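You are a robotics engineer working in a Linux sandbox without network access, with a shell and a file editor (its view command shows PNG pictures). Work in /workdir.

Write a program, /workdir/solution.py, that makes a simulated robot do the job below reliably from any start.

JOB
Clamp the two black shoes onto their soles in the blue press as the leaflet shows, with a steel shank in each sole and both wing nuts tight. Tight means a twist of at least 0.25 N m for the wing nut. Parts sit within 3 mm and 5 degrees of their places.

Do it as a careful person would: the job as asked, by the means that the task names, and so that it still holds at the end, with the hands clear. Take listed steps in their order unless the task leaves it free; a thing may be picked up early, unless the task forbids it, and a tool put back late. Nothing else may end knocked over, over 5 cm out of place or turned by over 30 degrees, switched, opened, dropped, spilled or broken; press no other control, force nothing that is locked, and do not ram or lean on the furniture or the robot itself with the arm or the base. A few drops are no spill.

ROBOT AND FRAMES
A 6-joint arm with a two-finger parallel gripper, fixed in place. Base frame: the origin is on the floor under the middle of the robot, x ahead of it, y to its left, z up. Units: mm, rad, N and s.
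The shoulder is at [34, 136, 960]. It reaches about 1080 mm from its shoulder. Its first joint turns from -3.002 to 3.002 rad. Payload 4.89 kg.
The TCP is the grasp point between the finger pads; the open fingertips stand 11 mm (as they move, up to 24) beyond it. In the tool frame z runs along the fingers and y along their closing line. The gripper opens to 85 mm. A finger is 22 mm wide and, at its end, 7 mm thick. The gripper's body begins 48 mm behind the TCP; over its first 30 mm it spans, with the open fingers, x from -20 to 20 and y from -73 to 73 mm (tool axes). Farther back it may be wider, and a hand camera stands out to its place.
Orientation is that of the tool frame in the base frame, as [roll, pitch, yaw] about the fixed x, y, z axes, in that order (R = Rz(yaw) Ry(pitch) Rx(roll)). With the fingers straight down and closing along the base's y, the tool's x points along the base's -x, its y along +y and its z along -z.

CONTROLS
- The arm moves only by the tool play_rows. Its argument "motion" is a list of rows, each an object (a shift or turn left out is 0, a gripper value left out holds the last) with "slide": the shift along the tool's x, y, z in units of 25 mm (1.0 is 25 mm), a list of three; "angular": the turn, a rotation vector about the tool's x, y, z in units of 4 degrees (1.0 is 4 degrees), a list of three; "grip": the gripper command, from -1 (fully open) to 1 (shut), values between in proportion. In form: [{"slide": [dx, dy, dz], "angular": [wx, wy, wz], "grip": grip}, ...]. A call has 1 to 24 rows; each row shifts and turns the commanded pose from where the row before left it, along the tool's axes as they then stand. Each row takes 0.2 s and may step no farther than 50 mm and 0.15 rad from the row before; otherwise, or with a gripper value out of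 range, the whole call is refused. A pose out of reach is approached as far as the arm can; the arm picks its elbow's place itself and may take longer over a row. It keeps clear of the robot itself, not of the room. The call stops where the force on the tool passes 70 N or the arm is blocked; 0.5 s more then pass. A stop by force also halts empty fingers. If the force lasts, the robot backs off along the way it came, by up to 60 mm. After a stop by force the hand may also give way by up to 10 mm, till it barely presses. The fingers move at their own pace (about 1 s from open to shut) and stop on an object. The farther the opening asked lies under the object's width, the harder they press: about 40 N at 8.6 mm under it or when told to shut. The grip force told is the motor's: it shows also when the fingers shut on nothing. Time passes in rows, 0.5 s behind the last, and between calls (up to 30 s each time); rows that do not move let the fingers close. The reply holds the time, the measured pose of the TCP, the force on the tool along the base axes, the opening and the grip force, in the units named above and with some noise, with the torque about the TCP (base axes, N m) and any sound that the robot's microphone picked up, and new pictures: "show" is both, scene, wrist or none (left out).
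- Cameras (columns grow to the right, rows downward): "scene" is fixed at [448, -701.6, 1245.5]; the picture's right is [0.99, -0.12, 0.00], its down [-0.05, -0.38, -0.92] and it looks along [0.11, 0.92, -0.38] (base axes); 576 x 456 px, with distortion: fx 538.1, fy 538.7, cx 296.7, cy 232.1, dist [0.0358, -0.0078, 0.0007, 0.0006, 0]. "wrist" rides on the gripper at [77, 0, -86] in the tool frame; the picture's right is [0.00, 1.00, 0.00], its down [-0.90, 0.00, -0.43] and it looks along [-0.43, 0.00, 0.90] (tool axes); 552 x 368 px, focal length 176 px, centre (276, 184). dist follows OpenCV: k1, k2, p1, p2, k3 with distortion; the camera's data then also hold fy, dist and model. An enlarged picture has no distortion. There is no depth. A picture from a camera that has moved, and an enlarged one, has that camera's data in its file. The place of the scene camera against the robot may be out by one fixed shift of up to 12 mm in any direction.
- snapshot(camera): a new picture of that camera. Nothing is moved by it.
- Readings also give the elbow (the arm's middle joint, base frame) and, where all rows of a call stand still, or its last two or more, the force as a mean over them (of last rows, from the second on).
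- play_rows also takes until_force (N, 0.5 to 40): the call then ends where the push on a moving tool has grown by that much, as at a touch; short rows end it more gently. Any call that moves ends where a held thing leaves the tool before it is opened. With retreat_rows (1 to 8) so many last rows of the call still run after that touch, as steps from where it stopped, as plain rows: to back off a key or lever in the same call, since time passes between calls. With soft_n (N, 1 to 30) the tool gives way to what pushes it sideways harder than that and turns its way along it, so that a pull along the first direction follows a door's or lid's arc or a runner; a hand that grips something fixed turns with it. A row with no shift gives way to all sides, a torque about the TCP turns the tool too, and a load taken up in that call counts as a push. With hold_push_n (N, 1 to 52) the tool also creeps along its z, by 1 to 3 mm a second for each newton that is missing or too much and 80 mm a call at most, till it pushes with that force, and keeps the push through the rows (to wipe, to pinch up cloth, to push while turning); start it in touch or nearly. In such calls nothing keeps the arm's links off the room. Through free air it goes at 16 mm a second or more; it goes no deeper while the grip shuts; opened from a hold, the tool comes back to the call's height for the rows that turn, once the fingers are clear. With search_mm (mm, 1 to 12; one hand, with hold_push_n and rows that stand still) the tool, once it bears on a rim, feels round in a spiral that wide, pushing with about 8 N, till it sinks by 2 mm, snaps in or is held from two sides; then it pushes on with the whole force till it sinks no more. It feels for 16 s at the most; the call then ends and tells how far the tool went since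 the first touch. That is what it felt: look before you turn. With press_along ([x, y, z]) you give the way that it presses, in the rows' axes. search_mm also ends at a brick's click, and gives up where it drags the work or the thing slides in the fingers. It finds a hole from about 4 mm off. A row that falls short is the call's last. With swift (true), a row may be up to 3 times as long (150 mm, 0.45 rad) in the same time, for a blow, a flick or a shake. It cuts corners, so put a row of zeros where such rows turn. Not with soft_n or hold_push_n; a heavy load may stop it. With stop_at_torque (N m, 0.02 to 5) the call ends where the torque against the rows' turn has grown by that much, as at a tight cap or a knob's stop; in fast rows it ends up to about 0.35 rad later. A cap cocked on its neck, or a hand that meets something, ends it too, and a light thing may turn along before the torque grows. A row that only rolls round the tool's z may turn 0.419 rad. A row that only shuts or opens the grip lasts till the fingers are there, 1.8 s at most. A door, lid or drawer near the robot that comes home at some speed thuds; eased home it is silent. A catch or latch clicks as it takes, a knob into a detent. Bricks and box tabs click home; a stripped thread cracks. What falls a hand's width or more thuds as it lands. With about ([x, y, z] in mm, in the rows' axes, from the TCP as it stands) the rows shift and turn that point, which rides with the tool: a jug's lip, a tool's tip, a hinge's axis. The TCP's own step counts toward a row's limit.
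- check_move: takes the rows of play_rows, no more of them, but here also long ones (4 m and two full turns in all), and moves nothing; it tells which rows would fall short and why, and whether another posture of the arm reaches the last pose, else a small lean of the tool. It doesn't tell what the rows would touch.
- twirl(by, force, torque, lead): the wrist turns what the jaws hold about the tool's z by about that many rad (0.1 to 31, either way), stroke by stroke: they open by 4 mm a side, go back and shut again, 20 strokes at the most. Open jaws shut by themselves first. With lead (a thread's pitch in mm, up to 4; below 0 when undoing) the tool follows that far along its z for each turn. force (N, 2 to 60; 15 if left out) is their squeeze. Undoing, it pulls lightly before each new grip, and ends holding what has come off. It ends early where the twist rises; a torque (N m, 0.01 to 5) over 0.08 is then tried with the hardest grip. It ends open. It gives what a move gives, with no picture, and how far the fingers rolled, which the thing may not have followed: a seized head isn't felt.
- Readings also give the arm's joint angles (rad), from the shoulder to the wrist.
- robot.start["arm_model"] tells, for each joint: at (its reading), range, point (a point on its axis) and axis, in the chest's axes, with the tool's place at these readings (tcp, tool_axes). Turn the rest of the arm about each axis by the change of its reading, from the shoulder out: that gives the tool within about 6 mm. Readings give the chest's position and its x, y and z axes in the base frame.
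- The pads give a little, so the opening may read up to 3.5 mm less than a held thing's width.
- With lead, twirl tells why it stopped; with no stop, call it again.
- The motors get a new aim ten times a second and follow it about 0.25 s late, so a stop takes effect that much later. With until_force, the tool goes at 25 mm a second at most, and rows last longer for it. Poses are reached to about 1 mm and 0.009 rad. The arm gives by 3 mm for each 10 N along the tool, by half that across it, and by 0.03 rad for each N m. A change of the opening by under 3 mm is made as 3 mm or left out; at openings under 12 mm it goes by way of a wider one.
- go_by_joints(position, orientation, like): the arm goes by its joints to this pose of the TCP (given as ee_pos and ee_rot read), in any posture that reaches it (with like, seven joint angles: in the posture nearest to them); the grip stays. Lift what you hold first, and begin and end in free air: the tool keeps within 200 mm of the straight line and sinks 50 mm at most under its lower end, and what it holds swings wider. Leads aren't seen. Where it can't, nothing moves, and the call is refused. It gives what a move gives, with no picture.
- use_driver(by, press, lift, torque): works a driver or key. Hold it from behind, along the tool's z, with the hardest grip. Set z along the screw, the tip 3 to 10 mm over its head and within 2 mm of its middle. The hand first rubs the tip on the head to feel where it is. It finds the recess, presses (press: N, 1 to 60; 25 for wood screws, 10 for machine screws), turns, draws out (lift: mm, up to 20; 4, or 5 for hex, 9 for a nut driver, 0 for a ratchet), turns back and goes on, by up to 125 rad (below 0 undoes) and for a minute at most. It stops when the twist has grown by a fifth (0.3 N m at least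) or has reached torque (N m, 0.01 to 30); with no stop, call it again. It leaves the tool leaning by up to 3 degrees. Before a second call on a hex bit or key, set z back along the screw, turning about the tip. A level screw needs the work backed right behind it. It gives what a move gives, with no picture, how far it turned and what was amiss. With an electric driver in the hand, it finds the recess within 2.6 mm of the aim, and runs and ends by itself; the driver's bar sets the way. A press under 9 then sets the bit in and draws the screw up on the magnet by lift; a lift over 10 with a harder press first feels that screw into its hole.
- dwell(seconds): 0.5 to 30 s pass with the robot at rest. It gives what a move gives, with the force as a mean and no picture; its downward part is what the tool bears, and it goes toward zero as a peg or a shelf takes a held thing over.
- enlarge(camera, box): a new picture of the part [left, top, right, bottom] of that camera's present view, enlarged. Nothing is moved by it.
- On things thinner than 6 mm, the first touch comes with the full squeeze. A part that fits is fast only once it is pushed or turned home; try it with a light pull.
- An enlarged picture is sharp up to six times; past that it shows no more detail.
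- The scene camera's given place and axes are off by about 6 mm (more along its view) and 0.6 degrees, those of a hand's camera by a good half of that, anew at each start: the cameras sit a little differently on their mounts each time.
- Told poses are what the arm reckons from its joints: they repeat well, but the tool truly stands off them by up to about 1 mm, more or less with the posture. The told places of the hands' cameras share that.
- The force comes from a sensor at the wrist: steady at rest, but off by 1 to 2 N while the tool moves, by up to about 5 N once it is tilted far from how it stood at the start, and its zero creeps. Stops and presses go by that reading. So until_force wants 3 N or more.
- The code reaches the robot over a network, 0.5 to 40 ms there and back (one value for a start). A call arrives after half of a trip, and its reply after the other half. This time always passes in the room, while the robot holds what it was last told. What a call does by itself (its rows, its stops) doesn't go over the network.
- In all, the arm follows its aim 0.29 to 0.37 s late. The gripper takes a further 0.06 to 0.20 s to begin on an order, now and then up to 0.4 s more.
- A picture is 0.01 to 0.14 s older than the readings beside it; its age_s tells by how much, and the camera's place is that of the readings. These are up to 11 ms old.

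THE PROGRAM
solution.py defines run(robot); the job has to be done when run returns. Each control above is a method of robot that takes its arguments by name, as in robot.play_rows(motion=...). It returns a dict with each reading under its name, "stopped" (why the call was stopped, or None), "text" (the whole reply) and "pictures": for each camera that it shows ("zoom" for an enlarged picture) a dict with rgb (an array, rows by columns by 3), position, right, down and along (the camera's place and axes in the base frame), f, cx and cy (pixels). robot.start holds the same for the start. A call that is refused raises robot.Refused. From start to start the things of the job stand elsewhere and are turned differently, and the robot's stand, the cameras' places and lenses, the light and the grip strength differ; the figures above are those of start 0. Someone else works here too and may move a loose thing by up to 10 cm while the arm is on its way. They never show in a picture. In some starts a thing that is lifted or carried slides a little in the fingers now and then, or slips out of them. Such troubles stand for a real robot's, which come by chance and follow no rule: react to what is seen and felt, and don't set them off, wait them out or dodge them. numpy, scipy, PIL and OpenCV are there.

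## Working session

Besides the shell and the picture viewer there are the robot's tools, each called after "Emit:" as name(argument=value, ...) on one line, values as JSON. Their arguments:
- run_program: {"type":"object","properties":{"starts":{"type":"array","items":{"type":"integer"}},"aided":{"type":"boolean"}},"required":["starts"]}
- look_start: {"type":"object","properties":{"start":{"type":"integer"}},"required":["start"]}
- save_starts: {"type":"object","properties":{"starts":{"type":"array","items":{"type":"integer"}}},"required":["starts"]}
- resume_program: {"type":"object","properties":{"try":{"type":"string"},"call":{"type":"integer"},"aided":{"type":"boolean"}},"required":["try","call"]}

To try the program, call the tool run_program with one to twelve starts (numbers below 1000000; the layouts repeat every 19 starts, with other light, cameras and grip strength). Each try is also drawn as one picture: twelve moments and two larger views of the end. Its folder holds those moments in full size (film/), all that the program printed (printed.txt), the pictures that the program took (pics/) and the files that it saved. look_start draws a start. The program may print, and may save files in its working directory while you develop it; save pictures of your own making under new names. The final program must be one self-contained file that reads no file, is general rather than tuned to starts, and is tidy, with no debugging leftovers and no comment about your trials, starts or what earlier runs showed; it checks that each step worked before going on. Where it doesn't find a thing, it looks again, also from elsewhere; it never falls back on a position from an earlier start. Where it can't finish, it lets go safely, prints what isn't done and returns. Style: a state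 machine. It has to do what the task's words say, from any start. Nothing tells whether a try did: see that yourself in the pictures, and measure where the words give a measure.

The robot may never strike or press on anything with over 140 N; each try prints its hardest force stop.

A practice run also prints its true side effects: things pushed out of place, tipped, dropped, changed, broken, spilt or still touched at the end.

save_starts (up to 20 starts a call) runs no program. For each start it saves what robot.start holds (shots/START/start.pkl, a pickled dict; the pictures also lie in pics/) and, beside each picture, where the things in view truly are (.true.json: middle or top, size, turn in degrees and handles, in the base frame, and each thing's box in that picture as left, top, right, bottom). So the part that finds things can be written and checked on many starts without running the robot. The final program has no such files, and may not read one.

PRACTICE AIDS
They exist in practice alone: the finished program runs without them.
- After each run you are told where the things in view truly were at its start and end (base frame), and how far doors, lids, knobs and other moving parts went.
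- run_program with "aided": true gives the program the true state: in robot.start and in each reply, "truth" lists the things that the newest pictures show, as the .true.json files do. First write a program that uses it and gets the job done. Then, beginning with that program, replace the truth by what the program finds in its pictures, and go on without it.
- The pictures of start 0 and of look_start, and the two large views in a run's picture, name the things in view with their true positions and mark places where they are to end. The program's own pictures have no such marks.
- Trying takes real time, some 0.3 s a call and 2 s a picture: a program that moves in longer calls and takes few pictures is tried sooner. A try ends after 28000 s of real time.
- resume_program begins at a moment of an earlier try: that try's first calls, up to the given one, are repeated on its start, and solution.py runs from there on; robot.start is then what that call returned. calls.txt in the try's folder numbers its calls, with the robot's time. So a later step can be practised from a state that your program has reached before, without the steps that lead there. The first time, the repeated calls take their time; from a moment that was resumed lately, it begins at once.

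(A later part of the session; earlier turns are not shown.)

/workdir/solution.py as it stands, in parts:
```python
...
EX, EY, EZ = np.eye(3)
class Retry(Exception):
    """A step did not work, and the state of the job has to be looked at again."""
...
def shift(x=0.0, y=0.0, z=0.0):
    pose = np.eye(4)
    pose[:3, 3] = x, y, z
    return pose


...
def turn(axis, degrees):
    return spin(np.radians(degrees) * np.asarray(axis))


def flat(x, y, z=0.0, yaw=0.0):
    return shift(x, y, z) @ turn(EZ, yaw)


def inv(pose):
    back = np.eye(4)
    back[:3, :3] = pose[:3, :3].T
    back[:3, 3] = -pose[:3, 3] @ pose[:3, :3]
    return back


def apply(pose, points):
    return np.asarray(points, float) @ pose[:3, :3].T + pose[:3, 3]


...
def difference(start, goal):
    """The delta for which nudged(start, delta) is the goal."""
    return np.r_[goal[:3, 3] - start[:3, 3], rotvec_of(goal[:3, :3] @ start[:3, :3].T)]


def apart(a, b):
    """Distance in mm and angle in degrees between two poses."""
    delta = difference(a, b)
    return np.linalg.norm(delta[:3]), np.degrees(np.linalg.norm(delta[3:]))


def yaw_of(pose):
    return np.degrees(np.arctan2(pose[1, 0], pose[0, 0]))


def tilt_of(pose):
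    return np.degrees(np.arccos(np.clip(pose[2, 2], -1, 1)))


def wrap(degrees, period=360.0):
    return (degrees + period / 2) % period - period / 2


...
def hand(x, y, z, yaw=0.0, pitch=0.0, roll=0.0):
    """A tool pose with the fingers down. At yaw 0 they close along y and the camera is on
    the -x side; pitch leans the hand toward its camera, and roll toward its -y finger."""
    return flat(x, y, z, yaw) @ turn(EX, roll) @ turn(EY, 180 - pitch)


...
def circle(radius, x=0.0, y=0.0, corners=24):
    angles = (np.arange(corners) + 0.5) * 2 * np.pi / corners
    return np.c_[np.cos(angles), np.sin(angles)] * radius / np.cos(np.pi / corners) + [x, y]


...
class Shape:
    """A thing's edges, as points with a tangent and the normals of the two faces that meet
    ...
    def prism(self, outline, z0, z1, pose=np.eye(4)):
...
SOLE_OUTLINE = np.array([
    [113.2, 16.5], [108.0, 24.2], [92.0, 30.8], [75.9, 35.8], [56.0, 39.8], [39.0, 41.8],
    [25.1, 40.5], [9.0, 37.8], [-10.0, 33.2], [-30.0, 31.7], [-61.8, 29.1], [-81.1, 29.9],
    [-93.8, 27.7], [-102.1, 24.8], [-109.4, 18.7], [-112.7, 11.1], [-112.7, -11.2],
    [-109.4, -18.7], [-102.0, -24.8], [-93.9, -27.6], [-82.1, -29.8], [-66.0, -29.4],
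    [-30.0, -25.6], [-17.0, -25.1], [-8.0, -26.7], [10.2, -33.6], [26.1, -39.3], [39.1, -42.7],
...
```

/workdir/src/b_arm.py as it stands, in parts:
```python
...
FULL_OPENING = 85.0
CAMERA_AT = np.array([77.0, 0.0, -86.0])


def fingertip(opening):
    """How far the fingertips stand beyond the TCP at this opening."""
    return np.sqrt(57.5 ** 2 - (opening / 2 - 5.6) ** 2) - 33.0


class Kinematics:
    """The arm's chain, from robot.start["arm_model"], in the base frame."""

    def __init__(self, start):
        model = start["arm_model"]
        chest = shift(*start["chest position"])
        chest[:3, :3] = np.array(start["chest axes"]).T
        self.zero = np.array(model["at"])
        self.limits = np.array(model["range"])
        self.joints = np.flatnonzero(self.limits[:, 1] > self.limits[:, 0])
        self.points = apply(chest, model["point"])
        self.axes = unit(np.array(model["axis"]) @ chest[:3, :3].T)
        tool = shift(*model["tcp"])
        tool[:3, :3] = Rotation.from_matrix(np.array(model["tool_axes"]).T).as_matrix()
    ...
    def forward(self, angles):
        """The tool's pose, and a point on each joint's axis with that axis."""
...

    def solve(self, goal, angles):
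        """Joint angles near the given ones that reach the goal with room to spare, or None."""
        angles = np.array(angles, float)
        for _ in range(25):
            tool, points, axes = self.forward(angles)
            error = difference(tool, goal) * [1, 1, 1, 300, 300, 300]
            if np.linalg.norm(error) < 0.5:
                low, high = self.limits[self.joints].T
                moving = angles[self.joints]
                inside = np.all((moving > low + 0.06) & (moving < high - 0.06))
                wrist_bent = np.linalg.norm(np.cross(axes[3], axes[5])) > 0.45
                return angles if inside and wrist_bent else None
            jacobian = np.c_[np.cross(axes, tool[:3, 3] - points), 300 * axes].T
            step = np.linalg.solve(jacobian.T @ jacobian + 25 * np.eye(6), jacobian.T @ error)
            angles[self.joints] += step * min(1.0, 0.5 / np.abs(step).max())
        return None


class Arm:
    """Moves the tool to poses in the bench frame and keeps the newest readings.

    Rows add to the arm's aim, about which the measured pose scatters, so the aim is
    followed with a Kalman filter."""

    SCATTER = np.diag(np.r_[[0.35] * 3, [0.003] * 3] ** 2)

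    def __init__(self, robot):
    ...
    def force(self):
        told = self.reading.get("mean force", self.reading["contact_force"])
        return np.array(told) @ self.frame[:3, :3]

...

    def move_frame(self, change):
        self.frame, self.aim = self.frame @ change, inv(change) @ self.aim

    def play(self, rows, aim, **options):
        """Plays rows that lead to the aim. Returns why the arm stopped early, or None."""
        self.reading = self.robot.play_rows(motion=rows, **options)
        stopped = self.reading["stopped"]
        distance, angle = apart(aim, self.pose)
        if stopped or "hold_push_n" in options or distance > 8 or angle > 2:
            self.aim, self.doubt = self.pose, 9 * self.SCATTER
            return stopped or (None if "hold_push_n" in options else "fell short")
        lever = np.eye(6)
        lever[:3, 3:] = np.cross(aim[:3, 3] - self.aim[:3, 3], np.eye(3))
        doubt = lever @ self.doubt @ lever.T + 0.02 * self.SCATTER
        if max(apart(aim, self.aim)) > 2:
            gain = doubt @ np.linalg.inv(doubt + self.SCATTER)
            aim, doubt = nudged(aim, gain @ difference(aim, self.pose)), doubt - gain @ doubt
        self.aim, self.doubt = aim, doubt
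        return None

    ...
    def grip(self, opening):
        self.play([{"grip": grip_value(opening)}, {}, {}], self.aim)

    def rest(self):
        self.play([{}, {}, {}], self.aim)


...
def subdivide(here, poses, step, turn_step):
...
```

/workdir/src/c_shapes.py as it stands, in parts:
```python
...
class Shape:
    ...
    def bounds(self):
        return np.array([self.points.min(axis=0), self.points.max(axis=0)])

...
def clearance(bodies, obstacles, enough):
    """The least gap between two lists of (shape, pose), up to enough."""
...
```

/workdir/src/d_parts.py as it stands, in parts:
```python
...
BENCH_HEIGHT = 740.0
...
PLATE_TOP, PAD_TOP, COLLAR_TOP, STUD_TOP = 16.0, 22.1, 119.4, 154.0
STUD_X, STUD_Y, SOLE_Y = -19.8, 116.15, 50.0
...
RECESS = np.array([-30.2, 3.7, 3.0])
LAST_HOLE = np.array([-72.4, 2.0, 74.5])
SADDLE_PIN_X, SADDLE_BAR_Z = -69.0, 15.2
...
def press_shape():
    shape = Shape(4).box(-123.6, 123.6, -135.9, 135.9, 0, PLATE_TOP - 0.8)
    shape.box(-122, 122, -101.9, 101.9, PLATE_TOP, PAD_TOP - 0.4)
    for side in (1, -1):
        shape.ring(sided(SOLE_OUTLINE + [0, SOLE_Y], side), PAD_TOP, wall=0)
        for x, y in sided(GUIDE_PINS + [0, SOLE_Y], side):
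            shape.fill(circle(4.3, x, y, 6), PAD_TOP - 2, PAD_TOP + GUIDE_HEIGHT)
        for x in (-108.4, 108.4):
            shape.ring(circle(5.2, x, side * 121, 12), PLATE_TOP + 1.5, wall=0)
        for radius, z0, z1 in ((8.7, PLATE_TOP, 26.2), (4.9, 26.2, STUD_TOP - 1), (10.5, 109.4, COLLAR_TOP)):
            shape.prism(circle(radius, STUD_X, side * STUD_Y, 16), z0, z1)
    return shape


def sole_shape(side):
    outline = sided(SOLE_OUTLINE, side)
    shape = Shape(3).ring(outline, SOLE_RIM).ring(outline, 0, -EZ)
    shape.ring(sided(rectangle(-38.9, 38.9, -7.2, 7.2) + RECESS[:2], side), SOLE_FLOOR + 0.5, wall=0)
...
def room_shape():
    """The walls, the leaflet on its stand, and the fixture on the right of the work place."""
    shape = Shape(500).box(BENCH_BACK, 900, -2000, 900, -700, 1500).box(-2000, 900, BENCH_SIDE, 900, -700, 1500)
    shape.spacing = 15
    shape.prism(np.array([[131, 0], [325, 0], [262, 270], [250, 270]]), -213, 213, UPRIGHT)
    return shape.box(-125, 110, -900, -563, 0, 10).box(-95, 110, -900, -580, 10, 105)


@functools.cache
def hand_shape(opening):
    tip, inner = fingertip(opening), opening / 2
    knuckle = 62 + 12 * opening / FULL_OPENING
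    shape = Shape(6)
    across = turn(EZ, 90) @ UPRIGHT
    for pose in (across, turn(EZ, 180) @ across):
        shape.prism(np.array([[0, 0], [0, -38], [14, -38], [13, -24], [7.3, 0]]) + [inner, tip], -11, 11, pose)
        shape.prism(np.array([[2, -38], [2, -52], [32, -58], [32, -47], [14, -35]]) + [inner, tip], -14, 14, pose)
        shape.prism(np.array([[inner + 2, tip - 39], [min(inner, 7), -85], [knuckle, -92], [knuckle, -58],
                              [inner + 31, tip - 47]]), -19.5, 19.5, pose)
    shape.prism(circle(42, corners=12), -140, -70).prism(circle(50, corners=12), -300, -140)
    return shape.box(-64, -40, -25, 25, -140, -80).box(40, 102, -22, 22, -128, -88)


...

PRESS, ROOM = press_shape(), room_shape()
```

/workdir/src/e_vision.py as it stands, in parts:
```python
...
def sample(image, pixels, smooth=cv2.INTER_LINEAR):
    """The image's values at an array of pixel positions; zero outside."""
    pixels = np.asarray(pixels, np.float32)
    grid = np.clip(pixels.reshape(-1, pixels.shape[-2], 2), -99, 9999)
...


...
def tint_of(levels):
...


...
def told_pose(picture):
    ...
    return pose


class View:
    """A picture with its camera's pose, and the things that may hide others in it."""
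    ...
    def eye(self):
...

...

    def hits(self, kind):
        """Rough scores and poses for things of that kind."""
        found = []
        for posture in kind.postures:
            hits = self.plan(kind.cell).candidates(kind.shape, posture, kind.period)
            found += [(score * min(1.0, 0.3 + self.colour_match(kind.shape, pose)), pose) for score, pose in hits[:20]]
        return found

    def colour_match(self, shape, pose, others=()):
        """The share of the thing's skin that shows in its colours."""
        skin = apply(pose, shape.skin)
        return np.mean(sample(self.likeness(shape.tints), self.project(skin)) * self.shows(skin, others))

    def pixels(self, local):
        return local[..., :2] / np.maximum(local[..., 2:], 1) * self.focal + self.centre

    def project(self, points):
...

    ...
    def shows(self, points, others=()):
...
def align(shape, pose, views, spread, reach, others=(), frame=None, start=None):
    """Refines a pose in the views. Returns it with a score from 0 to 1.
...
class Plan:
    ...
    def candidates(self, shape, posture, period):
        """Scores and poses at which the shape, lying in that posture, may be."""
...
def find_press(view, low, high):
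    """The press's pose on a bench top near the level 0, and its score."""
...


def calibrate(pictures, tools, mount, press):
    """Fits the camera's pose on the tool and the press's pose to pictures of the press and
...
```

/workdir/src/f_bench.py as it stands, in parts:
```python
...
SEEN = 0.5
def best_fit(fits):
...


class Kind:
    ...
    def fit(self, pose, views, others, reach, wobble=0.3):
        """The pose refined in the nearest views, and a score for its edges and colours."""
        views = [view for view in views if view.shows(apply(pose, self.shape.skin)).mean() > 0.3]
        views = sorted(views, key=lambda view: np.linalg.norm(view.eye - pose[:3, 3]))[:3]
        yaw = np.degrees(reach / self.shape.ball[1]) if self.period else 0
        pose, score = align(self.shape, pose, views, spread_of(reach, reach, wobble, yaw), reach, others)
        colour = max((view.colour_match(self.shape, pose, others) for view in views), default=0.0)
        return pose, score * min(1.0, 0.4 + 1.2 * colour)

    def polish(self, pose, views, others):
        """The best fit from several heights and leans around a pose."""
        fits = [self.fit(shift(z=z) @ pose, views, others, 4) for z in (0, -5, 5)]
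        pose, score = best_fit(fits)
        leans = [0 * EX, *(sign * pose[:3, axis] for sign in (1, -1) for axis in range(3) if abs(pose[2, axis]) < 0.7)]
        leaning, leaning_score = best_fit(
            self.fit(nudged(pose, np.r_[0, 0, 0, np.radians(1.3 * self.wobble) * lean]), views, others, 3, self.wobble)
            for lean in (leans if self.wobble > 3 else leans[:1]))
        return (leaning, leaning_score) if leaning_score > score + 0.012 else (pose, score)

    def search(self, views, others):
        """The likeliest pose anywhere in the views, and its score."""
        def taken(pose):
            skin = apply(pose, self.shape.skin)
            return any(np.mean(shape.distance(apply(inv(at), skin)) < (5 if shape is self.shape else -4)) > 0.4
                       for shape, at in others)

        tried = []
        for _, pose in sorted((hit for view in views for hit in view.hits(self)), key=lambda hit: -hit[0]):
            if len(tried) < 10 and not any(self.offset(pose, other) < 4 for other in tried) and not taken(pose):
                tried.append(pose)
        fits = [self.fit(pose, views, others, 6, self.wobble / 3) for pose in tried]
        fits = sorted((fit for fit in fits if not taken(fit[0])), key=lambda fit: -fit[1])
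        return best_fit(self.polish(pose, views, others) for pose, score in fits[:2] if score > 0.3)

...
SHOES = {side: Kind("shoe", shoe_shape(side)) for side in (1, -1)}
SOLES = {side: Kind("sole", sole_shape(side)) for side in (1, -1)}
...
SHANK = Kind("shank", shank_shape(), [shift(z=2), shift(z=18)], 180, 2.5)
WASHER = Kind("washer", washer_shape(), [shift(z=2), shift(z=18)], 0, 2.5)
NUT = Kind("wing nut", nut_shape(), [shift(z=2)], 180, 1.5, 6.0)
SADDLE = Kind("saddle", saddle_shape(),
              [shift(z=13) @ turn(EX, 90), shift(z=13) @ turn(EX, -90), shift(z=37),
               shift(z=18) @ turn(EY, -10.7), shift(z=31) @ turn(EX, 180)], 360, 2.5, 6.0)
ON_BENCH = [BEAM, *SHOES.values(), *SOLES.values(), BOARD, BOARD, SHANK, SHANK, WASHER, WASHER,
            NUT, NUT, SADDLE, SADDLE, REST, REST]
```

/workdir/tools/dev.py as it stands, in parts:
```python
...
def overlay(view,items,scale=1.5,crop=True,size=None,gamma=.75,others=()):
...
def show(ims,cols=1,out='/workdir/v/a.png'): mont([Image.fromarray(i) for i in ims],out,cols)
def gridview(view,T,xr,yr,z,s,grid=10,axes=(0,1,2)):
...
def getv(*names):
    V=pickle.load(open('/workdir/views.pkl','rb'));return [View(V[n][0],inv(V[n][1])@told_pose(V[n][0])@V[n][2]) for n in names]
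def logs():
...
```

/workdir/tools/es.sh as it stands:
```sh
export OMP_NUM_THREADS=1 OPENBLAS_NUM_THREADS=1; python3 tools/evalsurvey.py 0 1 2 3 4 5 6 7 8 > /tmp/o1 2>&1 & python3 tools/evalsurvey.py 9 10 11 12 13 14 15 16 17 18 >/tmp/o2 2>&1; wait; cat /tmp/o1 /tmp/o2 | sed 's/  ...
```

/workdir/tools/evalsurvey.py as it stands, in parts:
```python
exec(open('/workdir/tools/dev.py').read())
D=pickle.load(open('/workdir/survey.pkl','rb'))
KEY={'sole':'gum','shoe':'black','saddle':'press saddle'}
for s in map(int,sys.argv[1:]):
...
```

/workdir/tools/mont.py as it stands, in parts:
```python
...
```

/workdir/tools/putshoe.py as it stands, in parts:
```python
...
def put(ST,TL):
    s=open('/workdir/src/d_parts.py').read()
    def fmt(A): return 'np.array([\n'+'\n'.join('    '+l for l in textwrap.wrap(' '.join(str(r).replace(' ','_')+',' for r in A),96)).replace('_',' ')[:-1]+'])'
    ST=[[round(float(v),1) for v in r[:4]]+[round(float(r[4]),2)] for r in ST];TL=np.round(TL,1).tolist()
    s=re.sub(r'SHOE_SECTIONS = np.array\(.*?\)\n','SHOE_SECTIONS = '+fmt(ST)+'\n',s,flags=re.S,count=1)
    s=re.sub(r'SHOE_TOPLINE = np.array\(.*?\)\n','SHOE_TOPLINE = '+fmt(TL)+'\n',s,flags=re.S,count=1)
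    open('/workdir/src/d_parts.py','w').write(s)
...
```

```bash
cd /workdir && python3 - <<'E'
s=open('src/e_vision.py').read()
i=s.index('    def hits(self');j=s.index('    def pixels(self')
s=s[:i]+'''    def hits(self, kind):
        """Rough scores and poses for things of that kind."""
        plan, likeness = self.plan(kind.cell), self.likeness(kind.shape.tints)
        return [(score * (0.4 + 0.6 * sample(likeness, self.project(apply(pose, kind.shape.skin))).mean()), pose)
                for posture in kind.postures for score, pose in plan.candidates(kind.shape, posture, kind.period)[:20]]

    def colour_match(self, shape, pose, others):
        """How well each point of the thing's skin that shows has its colours."""
        skin = apply(pose, shape.skin)
        return sample(self.likeness(shape.tints), self.project(skin))[self.shows(skin, others)]

'''+s[j:]
open('src/e_vision.py','w').write(s)

s=open('src/f_bench.py').read()
s=s.replace('''        colour = max((view.colour_match(self.shape, pose, others) for view in views), default=0.0)
        return pose, score * min(1.0, 0.4 + 1.2 * colour)
''','''        matches = [view.colour_match(self.shape, pose, others) for view in views]
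        in_sight = max(map(len, matches), default=0) / len(self.shape.skin)
        if in_sight == 0:
            return pose, 0.0
        return pose, score * min(1.0, 0.4 + 1.2 * in_sight) * min(1.0, 0.55 + 0.5 * np.concatenate(matches).mean())
''')
s=s.replace('''        fits = [self.fit(shift(z=z) @ pose, views, others, 4) for z in (0, -5, 5)]
        pose, score = best_fit(fits)
''','''        starts = [shift(z=z) @ pose for z in (0, -5, 5)] + [pose @ turn(EZ, 180)] * (self.period == 360)
        pose, score = best_fit(self.fit(start, views, others, 4) for start in starts)
''').replace("self.fit(pose, views, others, 6, self.wobble / 3) for pose in tried","self.fit(pose, views, others, 6) for pose in tried")
open('src/f_bench.py','w').write(s)

s=open('src/d_parts.py').read()
s=s.replace('''@functools.cache
def hand_shape(opening):
    tip''','''@functools.cache
def fingers_shape(opening):
    tip''').replace('''    shape.prism(circle(42, corners=12), -140, -70).prism(circle(50, corners=12), -300, -140)
''','''    return shape


def palm_shape():
    shape = Shape(12).prism(circle(42, corners=12), -140, -70).prism(circle(45, corners=12), -290, -140)
''').replace("PRESS, ROOM = press_shape(), room_shape()","PRESS, ROOM, PALM = press_shape(), room_shape(), palm_shape()\nWRIST = Shape(20).prism(circle(50, corners=8), -50, 50)")
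s=s.replace("    shape = Shape(6)\n    across","    shape = Shape(5)\n    across")
open('src/d_parts.py','w').write(s)

s=open('src/b_arm.py').read()
i=s.index('    def solve(self');j=s.index('class Arm')
s=s[:i]+'''    def solve(self, goal):
        """Joint angles that reach the goal with room to spare, the elbow up, or None."""
        angles = self.zero.copy()
        there, here = (pose[:3, 3] - self.points[0] for pose in (goal, self.tool))
        angles[0] += np.arctan2(np.cross(here, there)[2], here[:2] @ there[:2])
        angles[-1] += np.radians(yaw_of(inv(self.forward(angles)[0]) @ goal))
        for _ in range(14):
            tool, points, axes = self.forward(angles)
            error = difference(tool, goal) * [1, 1, 1, 300, 300, 300]
            if np.linalg.norm(error) < 1:
                angles[-1] = wrap(angles[-1], 2 * np.pi)
                low, high = self.limits[self.joints].T
                moving = angles[self.joints]
                inside = np.all((moving > low + self.SPARE) & (moving < high - self.SPARE))
                wrist_bent = np.linalg.norm(np.cross(axes[3], axes[5])) > 0.45
                return angles if inside and wrist_bent else None
            jacobian = np.c_[np.cross(axes, tool[:3, 3] - points), 300 * axes].T
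            step = np.linalg.solve(jacobian.T @ jacobian + 25 * np.eye(6), jacobian.T @ error)
            angles[self.joints] += step * min(1.0, 0.5 / np.abs(step).max())
        return None


'''+s[j:]
s=s.replace('''in the base frame."""

    def __init__(self, start):''','''in the base frame."""

    SPARE = np.array([0.1, 0.1, 0.25, 0.1, 0.1, 0.1])

    def __init__(self, start):''')
s=s.replace('''    def move_frame(''','''    def reach(self, pose):
        """The last joint's angle and the wrist's bodies at a pose, or None if it is out of reach."""
        angles = self.kinematics.solve(self.frame @ pose)
        if angles is None:
            return None
        joints = apply(inv(self.frame), self.kinematics.forward(angles)[1])
        forearm = joints[3] + 0.3 * (joints[2] - joints[3])
        return angles[-1], [(PALM, pose), *((WRIST, shift(*point)) for point in (forearm, *joints[3:5]))]

    def move_frame(''')
s=s.replace("CAMERA_AT = np.array([77.0, 0.0, -86.0])\n","")
open('src/b_arm.py','w').write(s)
E
cat > src/g_plan.py <<'E'


# ---------------------------------------------------------------- planning

class Grasp:
    """A tool pose in a thing's frame, at which the fingers end at the given tip."""

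    def __init__(self, cost, width, spare, tip, yaw=0.0, pitch=0.0, posture=np.eye(4)):
        self.cost, self.width, self.opening = cost + abs(pitch) / 8, width, round(width + 2 * spare)
        corner = shift(z=11 * abs(np.sin(np.radians(pitch))))
        self.pose = inv(posture) @ corner @ hand(*tip, yaw, pitch) @ shift(z=-fingertip(width))


def grasps_for(thing):
    """The ways to take a thing, the best first."""
    name, ends, grasps = thing.kind.name, (0, 180), []
    if name == "sole":
        for x, yaw, pitch in itertools.product((-60, -68, -78), ends, (0, 12, 24)):
            grasps.append(Grasp(-x / 10, 58.5, 7, (x, 0, 2.0), yaw, pitch))
    elif name == "shoe":
        for x, yaw, pitch in itertools.product((-56, -64, -72), ends, (0, 12, 24)):
            grasps.append(Grasp(-x / 10, 49, 8, (x, 0, 15), yaw, pitch))
    elif name == "shank":
        for x, yaw, z in itertools.product((-25, -29, -10), ends, (-1.0, 0.6)):
            grasps.append(Grasp(abs(x + 25) / 10 + z, 12.6, 6, (x, 0, z), posture=turn(EZ, yaw)))
    elif name == "beam":
        for x, yaw, pitch in itertools.product((-18, -30), ends, (0, 15)):
            grasps.append(Grasp(-x / 10, 28, 6, (x, 0, -6), 0, pitch, turn(EZ, yaw)))
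    elif name == "washer":
        for yaw, z in itertools.product(range(0, 360, 30), (-2.5, 0.6)):
            grasps.append(Grasp(z, 27, 6, (0, 0, z), yaw))
    elif name == "wing nut":
        for yaw, pitch, z in itertools.product(ends, (0, 15, -15, 30, -30), (2, 6.5)):
            grasps.append(Grasp(z, 20.6, 5, (0, 0, z), yaw, pitch))
            grasps.append(Grasp(z + 8, 45, 5, (0, 0, z + 6), yaw + 90, pitch))
    elif name == "saddle":
        for x, yaw, pitch in itertools.product((20, 35, 0, -20, -45, 50), ends, (0, 15, -15, 30, -30, 40, -40)):
            grasps.append(Grasp(abs(x - 20) / 15, 23.8, 6, (x, 0, SADDLE_BAR_Z - 2), yaw, pitch))
            for roll in (90, -90):
                posture = turn(EX, roll)
                tip = apply(posture, [x, 0, 23.1]) - 8 * EZ
                grasps.append(Grasp(abs(x - 15) / 15, 15.8, 6, tip, yaw, pitch, posture))
        for roll, yaw in itertools.product((45, -45, 55, -55), (90, -90)):
            posture = turn(EX, roll)
            grasps.append(Grasp(4 + abs(roll) / 20, 16.1, 5, apply(posture, [75.75, 0, -14]) - 5 * EZ, yaw, 0, posture))
    return sorted(grasps, key=lambda grasp: grasp.cost)


class Thing:
    """A loose thing, its pose when last seen, and the step of the job that has used it."""

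    def __init__(self, kind):
        self.kind, self.shape = kind, kind.shape
        self.pose = self.step = None


class Planner:
    """Knows where things are, and finds grasps and ways that keep clear of them."""

    def __init__(self, arm):
        self.arm = arm
        self.things = [Thing(kind) for kind in ON_BENCH]

    def obstacles(self, *but):
        return [(PRESS, np.eye(4)), (ROOM, np.eye(4)),
                *((thing.shape, thing.pose) for thing in self.things if thing.pose is not None and thing not in but)]

    def hand_cost(self, tool, grasp, obstacles):
        """How awkward it is to bring the hand to this pose and work the fingers there."""
        lean = 180 - tilt_of(tool)
        shut, opened = fingers_shape(round(grasp.width)), fingers_shape(grasp.opening)
        if lean > 60 or apply(tool, shut.points)[:, 2].min() < 0 or apply(tool, PALM.points)[:, 2].min() < 8:
            return np.inf
        reach = self.arm.reach(tool)
        if reach is None or self.arm.reach(tool @ shift(z=-STAND_OFF)) is None:
            return np.inf
        room = min(clearance([(shut, tool), (opened, tool)], obstacles, 3) + 3,
                   clearance(reach[1], obstacles, 18) / 3)
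        for back in (4, 25, 50):
            if room > 1:
                room = clearance([(opened, tool @ shift(z=-back))], obstacles, room)
        return (6 - room) ** 2 + lean / 15 + abs(reach[0]) / 2 if room > 1 else np.inf

    def transfers(self, thing, pose, goals):
        """Costs, grasps and goals with which the thing can go from the pose to one of the goals."""
        obstacles, best = self.obstacles(thing), (np.inf, None, None)
        for grasp in grasps_for(thing):
            usable = [goal for goal in goals if tilt_of(goal @ grasp.pose) > 120]
            if grasp.cost >= best[0] or not usable:
                continue
            taking = grasp.cost + self.hand_cost(pose @ grasp.pose, grasp, obstacles)
            for goal in usable:
                if taking < best[0]:
                    cost = taking + self.hand_cost(goal @ grasp.pose, grasp, obstacles)
                    best = min(best, (cost, grasp, goal), key=lambda option: option[0])
        return best

    def way(self, goal, cargo, obstacles):
        """Poses that lead low and clear to the goal with the cargo, as shapes in the tool frame."""
        start = self.arm.aim

        def room(pose, enough):
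            return clearance([(PALM, pose), *((shape, pose @ at) for shape, at in cargo)], obstacles, enough)

        def clear(stations):
            poses = list(subdivide(start, stations, 12, 0.1))
            for pose in poses[len(poses) // 2:] + poses[:len(poses) // 2]:
                needed = min(12, *(gap - 1 + max(0, apart(pose, end)[0] - 60) / 4 for end, gap in gaps))
                if room(pose, needed) < needed:
                    return False
            last = self.arm.angles[-1]
            for pose in poses[::3] + [goal]:
                reach = self.arm.reach(pose)
                if reach is None or abs(reach[0] - last) > 1.5 or clearance(reach[1][1:], obstacles, 3) < 3:
                    return False
                last = reach[0]
            return True

        gaps = [(end, room(end, 13)) for end in (start, goal)]
        lifts = sorted(itertools.product((0, 25, 50, 80, 120, 160, 210), repeat=2), key=lambda pair: np.hypot(*pair))
        for unwind, (rise, fall) in itertools.product((False, True), lifts):
            stations = [shift(z=rise) @ start, shift(z=fall) @ goal, goal]
            if unwind:
                x, y, z = (stations[0][:3, 3] + stations[1][:3, 3]) / 2
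                stations.insert(1, hand(min(x, 40), np.clip(y, -420, 420), z))
            if clear(stations):
                return stations
        raise Retry("no clear way")


STAND_OFF = 70.0
E
cat > src/h_worker.py <<'E'


# ---------------------------------------------------------------- handling

class Worker:
    """Looks at things, takes them and sets them down."""

    def __init__(self, robot):
        self.robot, self.arm = robot, Arm(robot)
        self.planner = Planner(self.arm)
        self.things = self.planner.things
        self.lens = robot.start["pictures"]["wrist"]
        self.mount = inv(self.arm.pose) @ told_pose(self.lens)
        self.white = (0.0, 0.0)
        self.held = self.in_hand = self.grasp = None

    # ---- looking

    def picture(self, box):
        self.arm.rest()
        return self.robot.enlarge(camera="wrist", box=[int(edge) for edge in box])["pictures"]["zoom"]

    def look(self, *items, margin=15.0, box=None):
        """A view that frames the items, each a shape and a pose."""
        if box is None:
            size = np.array(self.lens["rgb"].shape[1::-1])
            points = np.concatenate([apply(inv(self.arm.pose @ self.mount) @ pose, shape.points) for shape, pose in items])
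            scale = self.lens["f"] / np.maximum(points[:, 2:], 20)
            low = np.clip(((points[:, :2] - margin) * scale).min(axis=0) + size / 2, 0, size)
            high = np.clip(((points[:, :2] + margin) * scale).max(axis=0) + size / 2, 0, size)
            extent = size * max(0.25, *((high - low) / size))
            corner = np.clip((low + high - extent) / 2, 0, size - extent)
            box = [*corner, *(corner + extent)]
        picture = self.picture(box)
        return View(picture, self.arm.pose @ self.mount, self.white, [(self.fingers(), self.arm.pose)])

    def fingers(self):
        return fingers_shape(round(self.arm.opening))

    def find_bench(self):
        """Finds the press, makes it the origin, and calibrates the hand's camera on it."""
        arm = self.arm
        arm.move_frame(shift(z=BENCH_HEIGHT))
        views = [View(picture, inv(arm.frame) @ told_pose(picture)) for picture in self.robot.start["pictures"].values()]
        press, score = best_fit(find_press(view, (-300, -700), (1100, 1100)) for view in views)
        arm.move_frame(flat(*press[:2, 3], 0, yaw_of(press)))
        arm.move(shift(z=max(0, 320 - arm.aim[2, 3])) @ arm.aim, opening=FULL_OPENING)
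        pictures, tools = [], []
        for pose in (hand(-10, 0, 300), hand(-10, 0, 300, -90), hand(-10, 0, 300, 90), hand(0, 0, 200)):
            arm.move(hand(-10, 0, 300), pose)
            pictures.append(self.picture([110, 30, 442, 251]))
            tools.append(arm.pose)
        press, score = find_press(View(pictures[0], tools[0] @ self.mount), (-200, -200), (200, 200))
        self.mount, press, score = calibrate(pictures, tools, self.mount, press)
        view = View(pictures[0], inv(press) @ tools[0] @ self.mount)
        footprints = np.linspace([[-90, y, PAD_TOP] for y in (SOLE_Y, -SOLE_Y)], [[30, y, PAD_TOP] for y in (SOLE_Y, -SOLE_Y)], 20)
        self.white = np.median(tint_of(sample(view.levels, view.project(footprints))), axis=(0, 1))
        arm.move_frame(press)

    def survey(self):
        """Looks over the whole bench and finds all things."""
        views = []
        for y in (-450, -300, -150, 0, 150, 300, 450):
            self.travel(hand(45, y, 275), FULL_OPENING)
            views.append(self.look(box=[96, 0, 456, 240]))
        for thing in self.things:
            pose, score = thing.kind.search(views, self.planner.obstacles(thing))
            thing.pose = pose if score > SEEN else None

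    def measure(self, thing, views, rough=False):
        others = self.planner.obstacles(thing)
        if rough:
            pose, score = thing.kind.polish(thing.pose, views, others)
        else:
            pose, score = thing.kind.fit(thing.pose, views, others, 2, thing.kind.wobble / 4)
        if score < SEEN:
            thing.pose = None
            raise Retry(f"the {thing.kind.name} is not where it was")
        thing.pose = pose

    def measure_held(self, view):
        tool, thing = self.arm.pose, self.held
        spread = np.r_[2, 0.5, 2, np.radians([1, 4, 1])]
        pose, score = align(thing.shape, tool @ self.in_hand, [view], spread, 3, self.planner.obstacles(thing), tool)
        self.in_hand = inv(tool) @ pose
        return score

    # ---- moving

    def travel(self, goal, opening=None):
        cargo = [(self.fingers(), np.eye(4))]
        if opening is not None:
            cargo.append((fingers_shape(round(opening)), np.eye(4)))
        if self.held:
            cargo.append((self.held.shape, self.in_hand))
        stations = self.planner.way(goal, cargo, self.planner.obstacles(self.held))
        self.move(*stations, opening=opening, step=25 if self.held else 45)

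    def move(self, *poses, **options):
        stopped = self.arm.move(*poses, **options)
        if stopped:
            raise Retry(f"the arm stopped: {stopped}")

    def take(self, thing, grasp):
        arm, views = self.arm, []
        self.travel(thing.pose @ grasp.pose @ shift(z=-STAND_OFF), FULL_OPENING)
        views.append(self.look((thing.shape, thing.pose)))
        self.measure(thing, views, rough=True)
        arm.grip(grasp.opening)
        self.move(thing.pose @ grasp.pose @ shift(z=-25), step=15)
        views.append(self.look((thing.shape, thing.pose)))
        self.measure(thing, views)
        self.move(thing.pose @ grasp.pose @ shift(z=-22), thing.pose @ grasp.pose, step=5, until_force=8)
        views.append(self.look((thing.shape, thing.pose)))
        self.measure(thing, views)
        self.in_hand = inv(arm.pose) @ thing.pose
        self.in_hand = shift(y=-(self.in_hand @ grasp.pose @ shift(z=fingertip(grasp.width)))[1, 3]) @ self.in_hand
        arm.grip(0)
        self.held, self.grasp = thing, grasp
        if abs(arm.opening + 1.5 - grasp.width) > 4:
            raise Retry(f"the fingers missed the {thing.kind.name}")
        self.move(shift(z=30) @ arm.aim, step=8)
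        thing.pose = None
        self.measure_held(self.look((thing.shape, arm.pose @ self.in_hand)))

    def set_down(self, goal, entry, drop=0.0):
        arm, thing = self.arm, self.held
        self.travel(shift(z=entry + 15) @ goal @ inv(self.in_hand))
        self.measure_held(self.look((thing.shape, arm.pose @ self.in_hand)))
        self.move(shift(z=entry + 3) @ goal @ inv(self.in_hand), step=5)
        self.measure_held(self.look((thing.shape, arm.pose @ self.in_hand)))
        arm.move(shift(z=entry + 1) @ goal @ inv(self.in_hand), shift(z=drop or -3) @ goal @ inv(self.in_hand), step=2, until_force=4)
        self.measure_held(self.look((thing.shape, arm.pose @ self.in_hand)))

    def let_go(self):
        arm, thing = self.arm, self.held
        thing.pose = arm.pose @ self.in_hand
        arm.grip(self.grasp.opening)
        self.held = None
        self.move(arm.aim @ shift(z=-25), step=8)
        self.move(arm.aim @ shift(z=25 - STAND_OFF), step=20)
E
cat > tools/hook.py <<'E'


# ---- development hooks
import pickle,time,os,traceback,sys
np.set_printoptions(precision=1,suppress=True,linewidth=200)
_f=open('log.txt','w');_t0=time.process_time();_V=[];_F=[];_W=[None];_depth=[0];_truth=[None];_calls=[0]
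def L(*a): print(f'{_calls[0]:3d}',*a,file=_f,flush=True)
def p6(T): return None if T is None else ' '.join(f'{x:.1f}' for x in np.r_[T[:3,3],Rotation.from_matrix(T[:3,:3]).as_euler('xyz',degrees=True)])
def tp6(T): return p6(T@turn(EY,180))
_KEY={'sole':'gum','shoe':'black','saddle':'press saddle'}
def terr(shape,T):
    k=[k for k in ON_BENCH if k.shape is shape]
    if not _truth[0] or not k or T is None: return ''
    k=k[0];F=_W[0].arm.frame;c=apply(T,shape.bounds.mean(0))
    tr=[(c-apply(inv(F),t['centre']),wrap(yaw_of(F@T)-t['yaw'],k.period or 1e-3),t['tilt']) for t in _truth[0] if _KEY.get(k.name,k.name) in t['name'] and 'tilt' in t]
    if not tr: return ''
    e=min(tr,key=lambda e:np.linalg.norm(e[0]));return f'| err {e[0]} {e[1]:.1f} tilt {e[2]}'
class Spy:
    def __init__(s,r): s.r=r;s.start=r.start;s.Refused=r.Refused
    def __getattr__(s,n):
        def call(**k):
            r=getattr(s.r,n)(**k);_calls[0]+=1
            if r.get('truth'): _truth[0]=r['truth']
            m=k.get('motion',[])
            if 'ee_pos' in r and _W[0] and (r['stopped'] or len(k)>1 or n!='play_rows' or (m and list(m[0])==['grip'])):
                a=_W[0].arm;old=a.reading;a.reading=r
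                L('  ',n[:4],{x:y for x,y in k.items() if x!='motion'} or '',tp6(a.pose),'w',r['width'],'ff',r['finger_force'],'F',a.force,'M',np.round(a.torque,2).tolist(),r['stopped'] or '',
                  *[l for l in r['text'].split('\n') if l.split(':')[0] not in s.start and not l.startswith(('mean force','stopped'))])
                a.reading=old
            return r
        return call
def _wrap(c,n,after):
    f=getattr(c,n)
    def g(*a,**k):
        _depth[0]+=1
        try: r=f(*a,**k)
        finally: _depth[0]-=1
        if _depth[0]==0: after(n,r,*a,**k)
        return r
    setattr(c,n,g)
def _fit(n,r,shape,name,views):
    ids=[getattr(v,'id',-1) for v in views]
    if r[0] is not None: _F.append((name,[k.shape for k in ON_BENCH].index(shape) if name!='press' else -1,r[0],ids))
    L(f'  #{len(_F)-1}',n,name,'v',ids[-1:],p6(r[0]),f's={r[1]:.2f}',terr(shape,r[0]))
for _n in ('fit','polish'): _wrap(Kind,_n,lambda n,r,k,pose,views,*a,**kw:_fit(n,r,k.shape,k.name,views))
_wrap(Kind,'search',lambda n,r,k,views,*a,**kw:_fit(n,r,k.shape,k.name,views))
_look=Worker.look
def _l(w,*a,**k):
    v=_look(w,*a,**k);v.id=len(_V)
    _V.append(dict(png=cv2.imencode('.png',v.rgb.astype(np.uint8))[1],f=v.focal,c=v.centre+.5,pose=v.pose,white=v.white,tool=w.arm.pose,w=w.arm.opening,things=[t.pose for t in w.things],truth=_truth[0],frame=w.arm.frame,mount=w.mount,call=_calls[0],in_hand=w.in_hand));return v
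Worker.look=_l
_mh=Worker.measure_held
def _m(w,view,*a,**k):
    th=w.held;_depth[0]+=1
    try: r=_mh(w,view,*a,**k)
    finally: _depth[0]-=1
    _fit('held '+p6(w.in_hand@w.grasp.pose)+' |',(w.arm.pose@w.in_hand,r or 0),th.shape,th.kind.name,[view]);return r
Worker.measure_held=_m
_tk=Worker.take
def _t(w,thing,grasp,*a,**k):
    L('TAKE',thing.kind.name,p6(thing.pose),'tool',tp6(thing.pose@grasp.pose),'w',grasp.width,f'cpu {time.process_time()-_t0:.0f}');return _tk(w,thing,grasp,*a,**k)
Worker.take=_t
_wi=Worker.__init__
def _i(w,r): _wi(w,r);_W[0]=w
Worker.__init__=_i
_ri=Retry.__init__
def _r(s,*a): L('RETRY',*a);_ri(s,*a)
Retry.__init__=_r
_run=run
def run(robot):
    try: _run(Spy(robot))
    except Exception: L(traceback.format_exc());print(traceback.format_exc()[-400:])
    L(f'cpu {time.process_time()-_t0:.0f}')
    pickle.dump((_V,_F),open('views.pkl','wb'))
E
cat >> tools/dev.py <<'E'
def load(d):
    d=glob.glob(f'/workdir/runs/{d}*')[0] if not d.startswith('runs') else d
    return pickle.load(open(d+'/views.pkl','rb'))
def mkview(v): return View(dict(rgb=cv2.imdecode(v['png'],1),f=v['f'],cx=v['c'][0],cy=v['c'][1]),v['pose'].copy(),v['white'],[(fingers_shape(round(v['w'])),v['tool'])])
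E
cat > tools/sv.py <<'E'
# sv.py RUN cols width items..   item: N (fit number), vN (plain view), N:V (fit N drawn in view V), aV (all things in view V)
exec(open('/workdir/tools/dev.py').read())
V,F=load(sys.argv[1]);cols=int(sys.argv[2]);w=int(sys.argv[3]);ims=[]
for a in sys.argv[4:]:
    if a[0]=='v': vi=int(a[1:]);it=[]
    elif a[0]=='a': vi=int(a[1:]);it=[(k.shape,T) for k,T in zip(ON_BENCH,V[vi]['things']) if T is not None]
    else:
        n,si,T,ids=F[int(a.split(':')[0])];vi=int(a.split(':')[1]) if ':' in a else ids[-1];it=[(ON_BENCH[si].shape if si>=0 else PRESS,T)]
    im=overlay(mkview(V[vi]),it,w/552,crop=False);cv2.putText(im,a,(3,12),0,.45,(255,255,0));ims.append(im)
show(ims,cols)
E
cat > /tmp/e.py <<'E'
def run(robot):
    w=Worker(robot);w.find_bench();w.survey()
    def do(kind,side,goals,entry,drop=0):
        th=max([t for t in w.things if t.kind is kind and not t.step],key=lambda t:side*t.pose[1,3])
        c,g,goal=w.planner.transfers(th,th.pose,goals);L('plan',c,p6(goal))
        w.take(th,g);w.set_down(goal,entry,drop);w.let_go();th.step=1
        w.arm.grip(85);th.pose=goal
        w.measure(th,[w.look((th.shape,th.pose))],rough=True);return th
    so={s:do(SOLES[s],s,[shift(0,s*SOLE_Y,PAD_TOP)],11) for s in (1,-1)}
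    for s in (1,-1): do(SHANK,s,[so[s].pose@shift(*RECESS*[1,s,1])@turn(EZ,a) for a in (0,180)],8,4.5)
    sh={s:do(SHOES[s],s,[so[s].pose@shift(0,0,6)],7) for s in (1,-1)}
    for s in (1,-1):
        h=apply(sh[s].pose,LAST_HOLE*[1,s,1])
        do(SADDLE,s,[shift(*h)@shift(-SADDLE_PIN_X,0,-SADDLE_BAR_Z)],18)
E
cat > tools/mk.sh <<'E'
cd /workdir; cat src/*.py $1 tools/hook.py > solution.py; cd /tmp && python3 -c "exec(open('/workdir/solution.py').read())"
E
bash tools/mk.sh /tmp/e.py
```

```text
(no output)
```

Emit:
run_program(starts=[16], aided=true)

```text
start 16: the program ran to its end; ended at 86 s after 45 calls; force stops 0; side effects: cup sole l is still touched; picture: runs/011_start16/film.png
truly, at the start (base frame, mm): left gum cup sole middle [306.0, 581.0, 746.0], turned 45.0 degrees; left black shoe without sole middle [244.0, 678.0, 777.0], turned 44.0 degrees; press saddle middle [147.0, 751.0, 777.0], turned 53.0 degrees; steel shank middle [95.0, 560.0, 759.0], turned -45.0 degrees; press washer middle [155.0, 500.0, 759.0], turned -45.0 degrees; right gum cup sole middle [670.0, 217.0, 746.0], turned 45.0 degrees; right black shoe without sole middle [750.0, 139.0, 777.0], turned 44.0 degrees; press saddle middle [909.0, 128.0, 752.0], turned 31.0 degrees; steel shank middle [523.0, 110.0, 759.0], turned -45.0 degrees; press washer middle [583.0, 51.0, 759.0], turned -45.0 degrees; press beam middle [314.0, 474.0, 749.0], turned 45.0 degrees; wing nut middle [73.0, 512.0, 751.0], turned -57.0 degrees; wing nut middle [652.0, 137.0, 751.0], turned -135.0 degrees; right hardware board middle [570.0, 64.0, 752.0], turned -45.0 degrees; leaflet middle [603.0, 514.0, 873.0], turned -45.0 degrees
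truly, at the end (base frame, mm): left gum cup sole middle [307.0, 580.0, 746.0], turned 45.0 degrees; left black shoe without sole middle [244.0, 678.0, 777.0], turned 44.0 degrees; press saddle middle [147.0, 751.0, 777.0], turned 53.0 degrees; steel shank middle [95.0, 560.0, 759.0], turned -45.0 degrees; press washer middle [155.0, 500.0, 759.0], turned -45.0 degrees; right gum cup sole middle [670.0, 217.0, 746.0], turned 45.0 degrees; right black shoe without sole middle [750.0, 139.0, 777.0], turned 44.0 degrees; press saddle middle [909.0, 128.0, 752.0], turned 31.0 degrees; steel shank middle [523.0, 110.0, 759.0], turned -45.0 degrees; press washer middle [583.0, 51.0, 759.0], turned -45.0 degrees; press beam middle [314.0, 474.0, 749.0], turned 45.0 degrees; wing nut middle [652.0, 137.0, 751.0], turned -135.0 degrees; left hardware board middle [142.0, 513.0, 752.0], turned -45.0 degrees; left saddle rest middle [148.0, 752.0, 766.0], turned 53.0 degrees; leaflet middle [603.0, 514.0, 873.0], turned -45.0 degrees
truly, parts that move: far heel flap of the upper turns from 110 (shut) to 0 (open) degrees: -0 at the start, -0 to -0 on the way, -0 at the end; heel end flap of the upper turns from 110 (shut) to 0 (open) degrees: -0 at the start, -0 to -0 on the way, -0 at the end
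'w',grasp.width,f'cpu {time.process_time()-_t0:.0f}');return _tk(w,thing,grasp,*a,**k)
                                                                                                                                           ~~~^^^^^^^^^^^^^^^^^^^^^^
  File "solution.py", line 1203, in take
    raise Retry(f"the fingers missed the {thing.kind.name}")
<run_path>.Retry: the fingers missed the sole
```

```bash
cd /workdir && sed -i 's/print(traceback.format_exc()\[-400:\])/print(traceback.format_exc()[-100:])/' tools/hook.py; head -32 runs/011*/log.txt | cut -c1-220
```

```text
 34   #0 search beam v [6] -5.3 175.6 9.5 0.3 0.0 -0.0 s=0.80 | err [-0.2 -0.3  0.6] 0.0 tilt 0
 34   #1 search shoe v [6] 90.8 369.2 0.4 0.7 -0.1 -0.2 s=0.79 | err [ 1.5 -0.7  1.9] 0.8 tilt 0
 34   #2 search shoe v [6] 66.7 -369.6 0.7 -0.2 -0.1 -1.7 s=0.80 | err [ 1.2 -0.2  2.2] -0.7 tilt 0
 34   #3 search sole v [6] 65.0 257.6 0.1 -0.4 -0.6 -0.1 s=0.81 | err [ 0.3 -0.2  0.1] -0.1 tilt 0
 34   #4 search sole v [6] 64.7 -257.3 -0.3 1.0 -0.3 -0.1 s=0.82 | err [ 0.2  0.8 -0.3] -0.0 tilt 0
 34   #5 search board v [6] -100.3 324.1 -1.7 0.6 -0.8 -89.9 s=0.75 | err [-1.3 -0.9 -1.5] 0.1 tilt 0
 34   #6 search board v [6] -114.8 -295.5 0.1 1.3 -0.0 -89.8 s=0.72 | err [ -16.  -620.7    0.3] 0.3 tilt 0
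 34   #7 search shank v [6] -99.2 390.6 18.6 0.6 0.1 89.9 s=0.95 | err [-0.1 -1.   0.9] -0.1 tilt 0
 34   #8 search shank v [6] -114.3 -229.3 18.6 0.6 0.3 90.2 s=0.95 | err [ 0.6 -0.   0.9] 0.2 tilt 0
 34   #9 search washer v [6] -99.3 306.6 19.1 -0.1 0.1 -0.0 s=0.96 | err [-0.2 -0.1  1.2] 0.0 tilt 0
 34   #10 search washer v [6] -114.0 -313.3 19.2 -0.1 -0.1 0.0 s=0.95 | err [0.2 0.1 1.4] 0.0 tilt 0
 34   #11 search wing nut v [6] -4.7 -300.8 0.1 0.1 0.1 -179.9 s=0.79 | err [-0.1  0.6  0.2] 0.1 tilt 0
 34   #12 search wing nut v [6] -149.1 372.6 -0.3 0.1 0.0 78.4 s=0.76 | err [-0.5 -0.6 -0.1] 0.5 tilt 0
 34   #13 search saddle v [6] 72.7 489.5 37.0 1.5 -0.1 7.5 s=0.82 | err [-0.2 -0.3  0.2] -0.5 tilt 0
 34   #14 search saddle v [6] 170.5 -489.6 11.9 90.0 -0.5 -13.5 s=0.75 | err [-0.2 -0.1  0.1] 0.5 tilt 90
 34   #15 search rest v [6] 32.3 -448.1 0.8 0.1 -0.1 -0.0 s=0.85 | err [ -41.9 -938.     0.7] -8.0 tilt 0
 34   #16 search rest v [6] 73.7 489.1 0.5 -0.3 -0.0 7.5 s=0.76 | err [-0.5 -0.6  0.4] -0.5 tilt 0
 34 plan 7.498347486748383 0.0 50.0 22.1 0.0 0.0 0.0
 34 TAKE sole 65.0 257.6 0.1 -0.4 -0.6 -0.1 tool 4.8 257.9 20.9 -0.4 -0.6 -0.1 w 58.5 cpu 29
 37   #17 polish sole v [7] 64.8 257.7 -0.3 -0.6 -0.0 0.6 s=0.81 | err [ 0.1  0.  -0.3] 0.6 tilt 0
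 38    play  3.0 258.6 91.1 -0.4 -0.5 -0.2 w 72.5 ff 0.0 F [0.2 1.1 0.2] M [-0.16, 0.04, 0.01]  joints allow a turn about the tool's z of: [2.793, -3.142]
 41   #18 fit sole v [8] 64.6 257.6 0.3 -0.9 0.1 0.5 s=0.70 | err [-0.1 -0.1  0.3] 0.5 tilt 0
 42    play {'until_force': 8} 4.8 258.0 21.7 -1.0 -0.1 0.3 w 72.5 ff 0.0 F [-0.3  0.8  1. ] M [-0.11, -0.04, 0.02]  joints allow a turn about the tool's z of: [2.793, -3.142]
 44   #19 fit sole v [9] 64.6 257.6 0.3 -1.1 0.0 0.4 s=0.62 | err [-0.1 -0.1  0.3] 0.4 tilt 0
 45    play  4.7 258.0 23.2 -1.2 0.1 0.3 w 51.5 ff 36.5 F [-0.8  1.   2.8] M [-0.22, -0.11, 0.05]  joints allow a turn about the tool's z of: [2.793, -3.142]
 45 RETRY the fingers missed the sole
 45 Traceback (most recent call last):
  File "solution.py", line 1308, in run
    try: _run(Spy(robot))
         ~~~~^^^^^^^^^^^^
  File "solution.py", line 1232, in run
    so={s:do(SOLES[s],s,[shift(0,s*SOLE_Y,PAD_TOP)],11) for s in (1,-1)}
```

```bash
cd /workdir && sed -i "s/not l.startswith(('mean force','stopped'))/not l.startswith(('mean force','stopped','joints allow'))/" tools/hook.py; python3 tools/sv.py 011 2 700 17 18 19 v9
```

```text
(no output)
```

View /workdir/v/a.png

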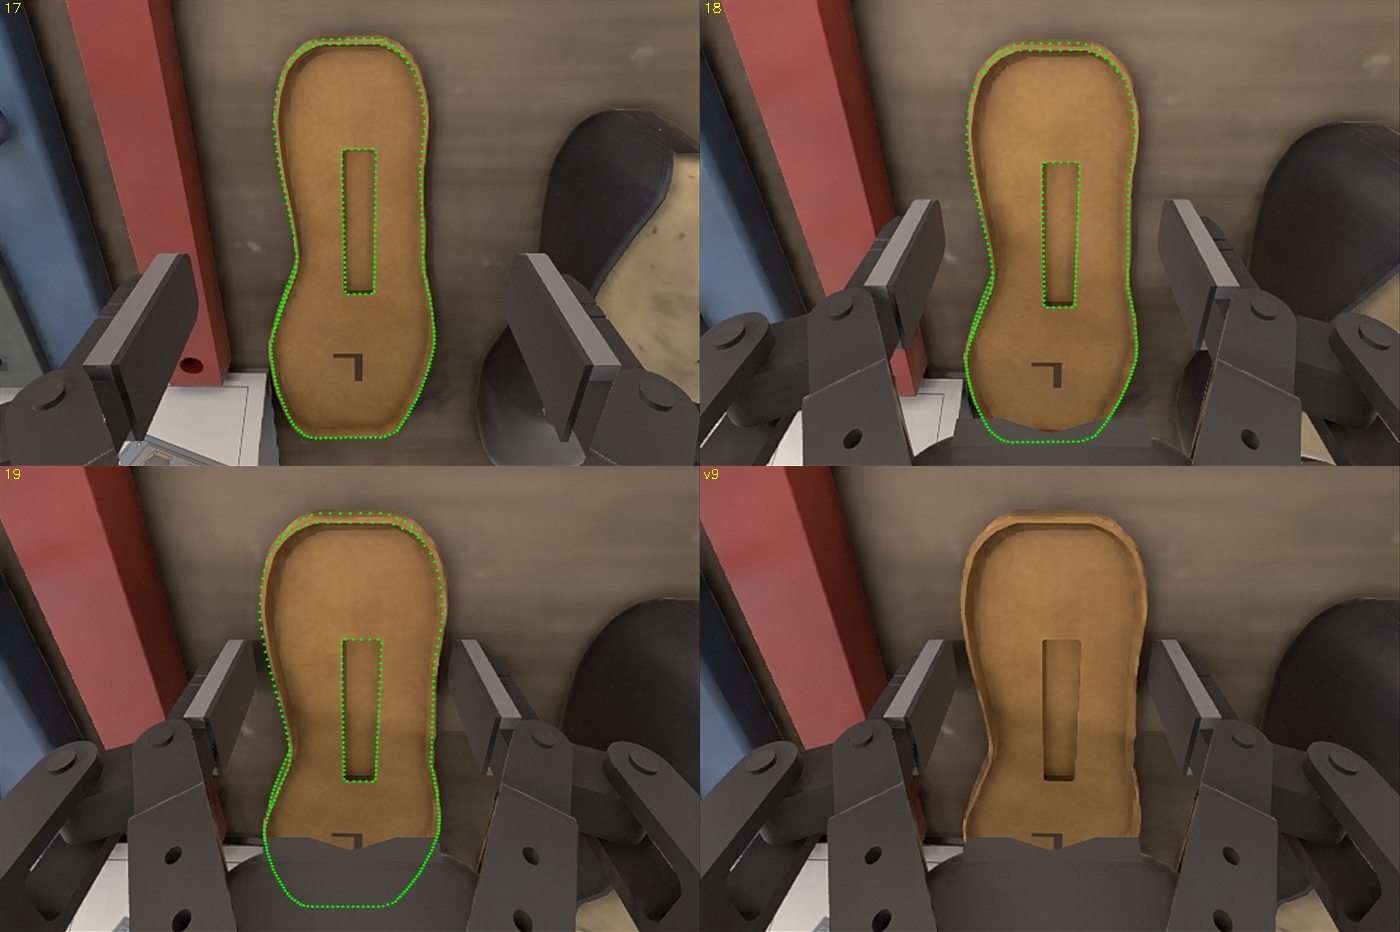

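```bash
cd /workdir && cat > /tmp/m.py <<'E'
exec(open('/workdir/tools/dev.py').read())
V,F=load('011');v=mkview(V[9]);v.blockers=[]
P=Shape(3).box(-20,20,-13,13,-75,-54).prism(circle(37.5,corners=16),-140,-72)
ims=[overlay(v,[(fingers_shape(72),V[9]['tool']),(P,V[9]['tool'])],1.4,crop=False)]
T=flat(64.7,257.7,0,0)
vs=[mkview(V[i]) for i in (4,5,6,7,8,9)]
for i,x in zip((4,5,6,7,8,9),vs): x.pose=inv(T)@x.pose;x.blockers=[(s,inv(T)@V[i]['tool']) for s in (P,fingers_shape(round(V[i]['w'])))]
g=gridview(vs[4],np.eye(4),(-120,120),(-50,50),11.7,6)
for p in SOLE_OUTLINE: cv2.circle(g,(int((p[0]+120)*6),int((50-p[1])*6)),2,(0,255,0),-1)
show([ims[0],g])
E
python3 /tmp/m.py
```

```text
(no output)
```

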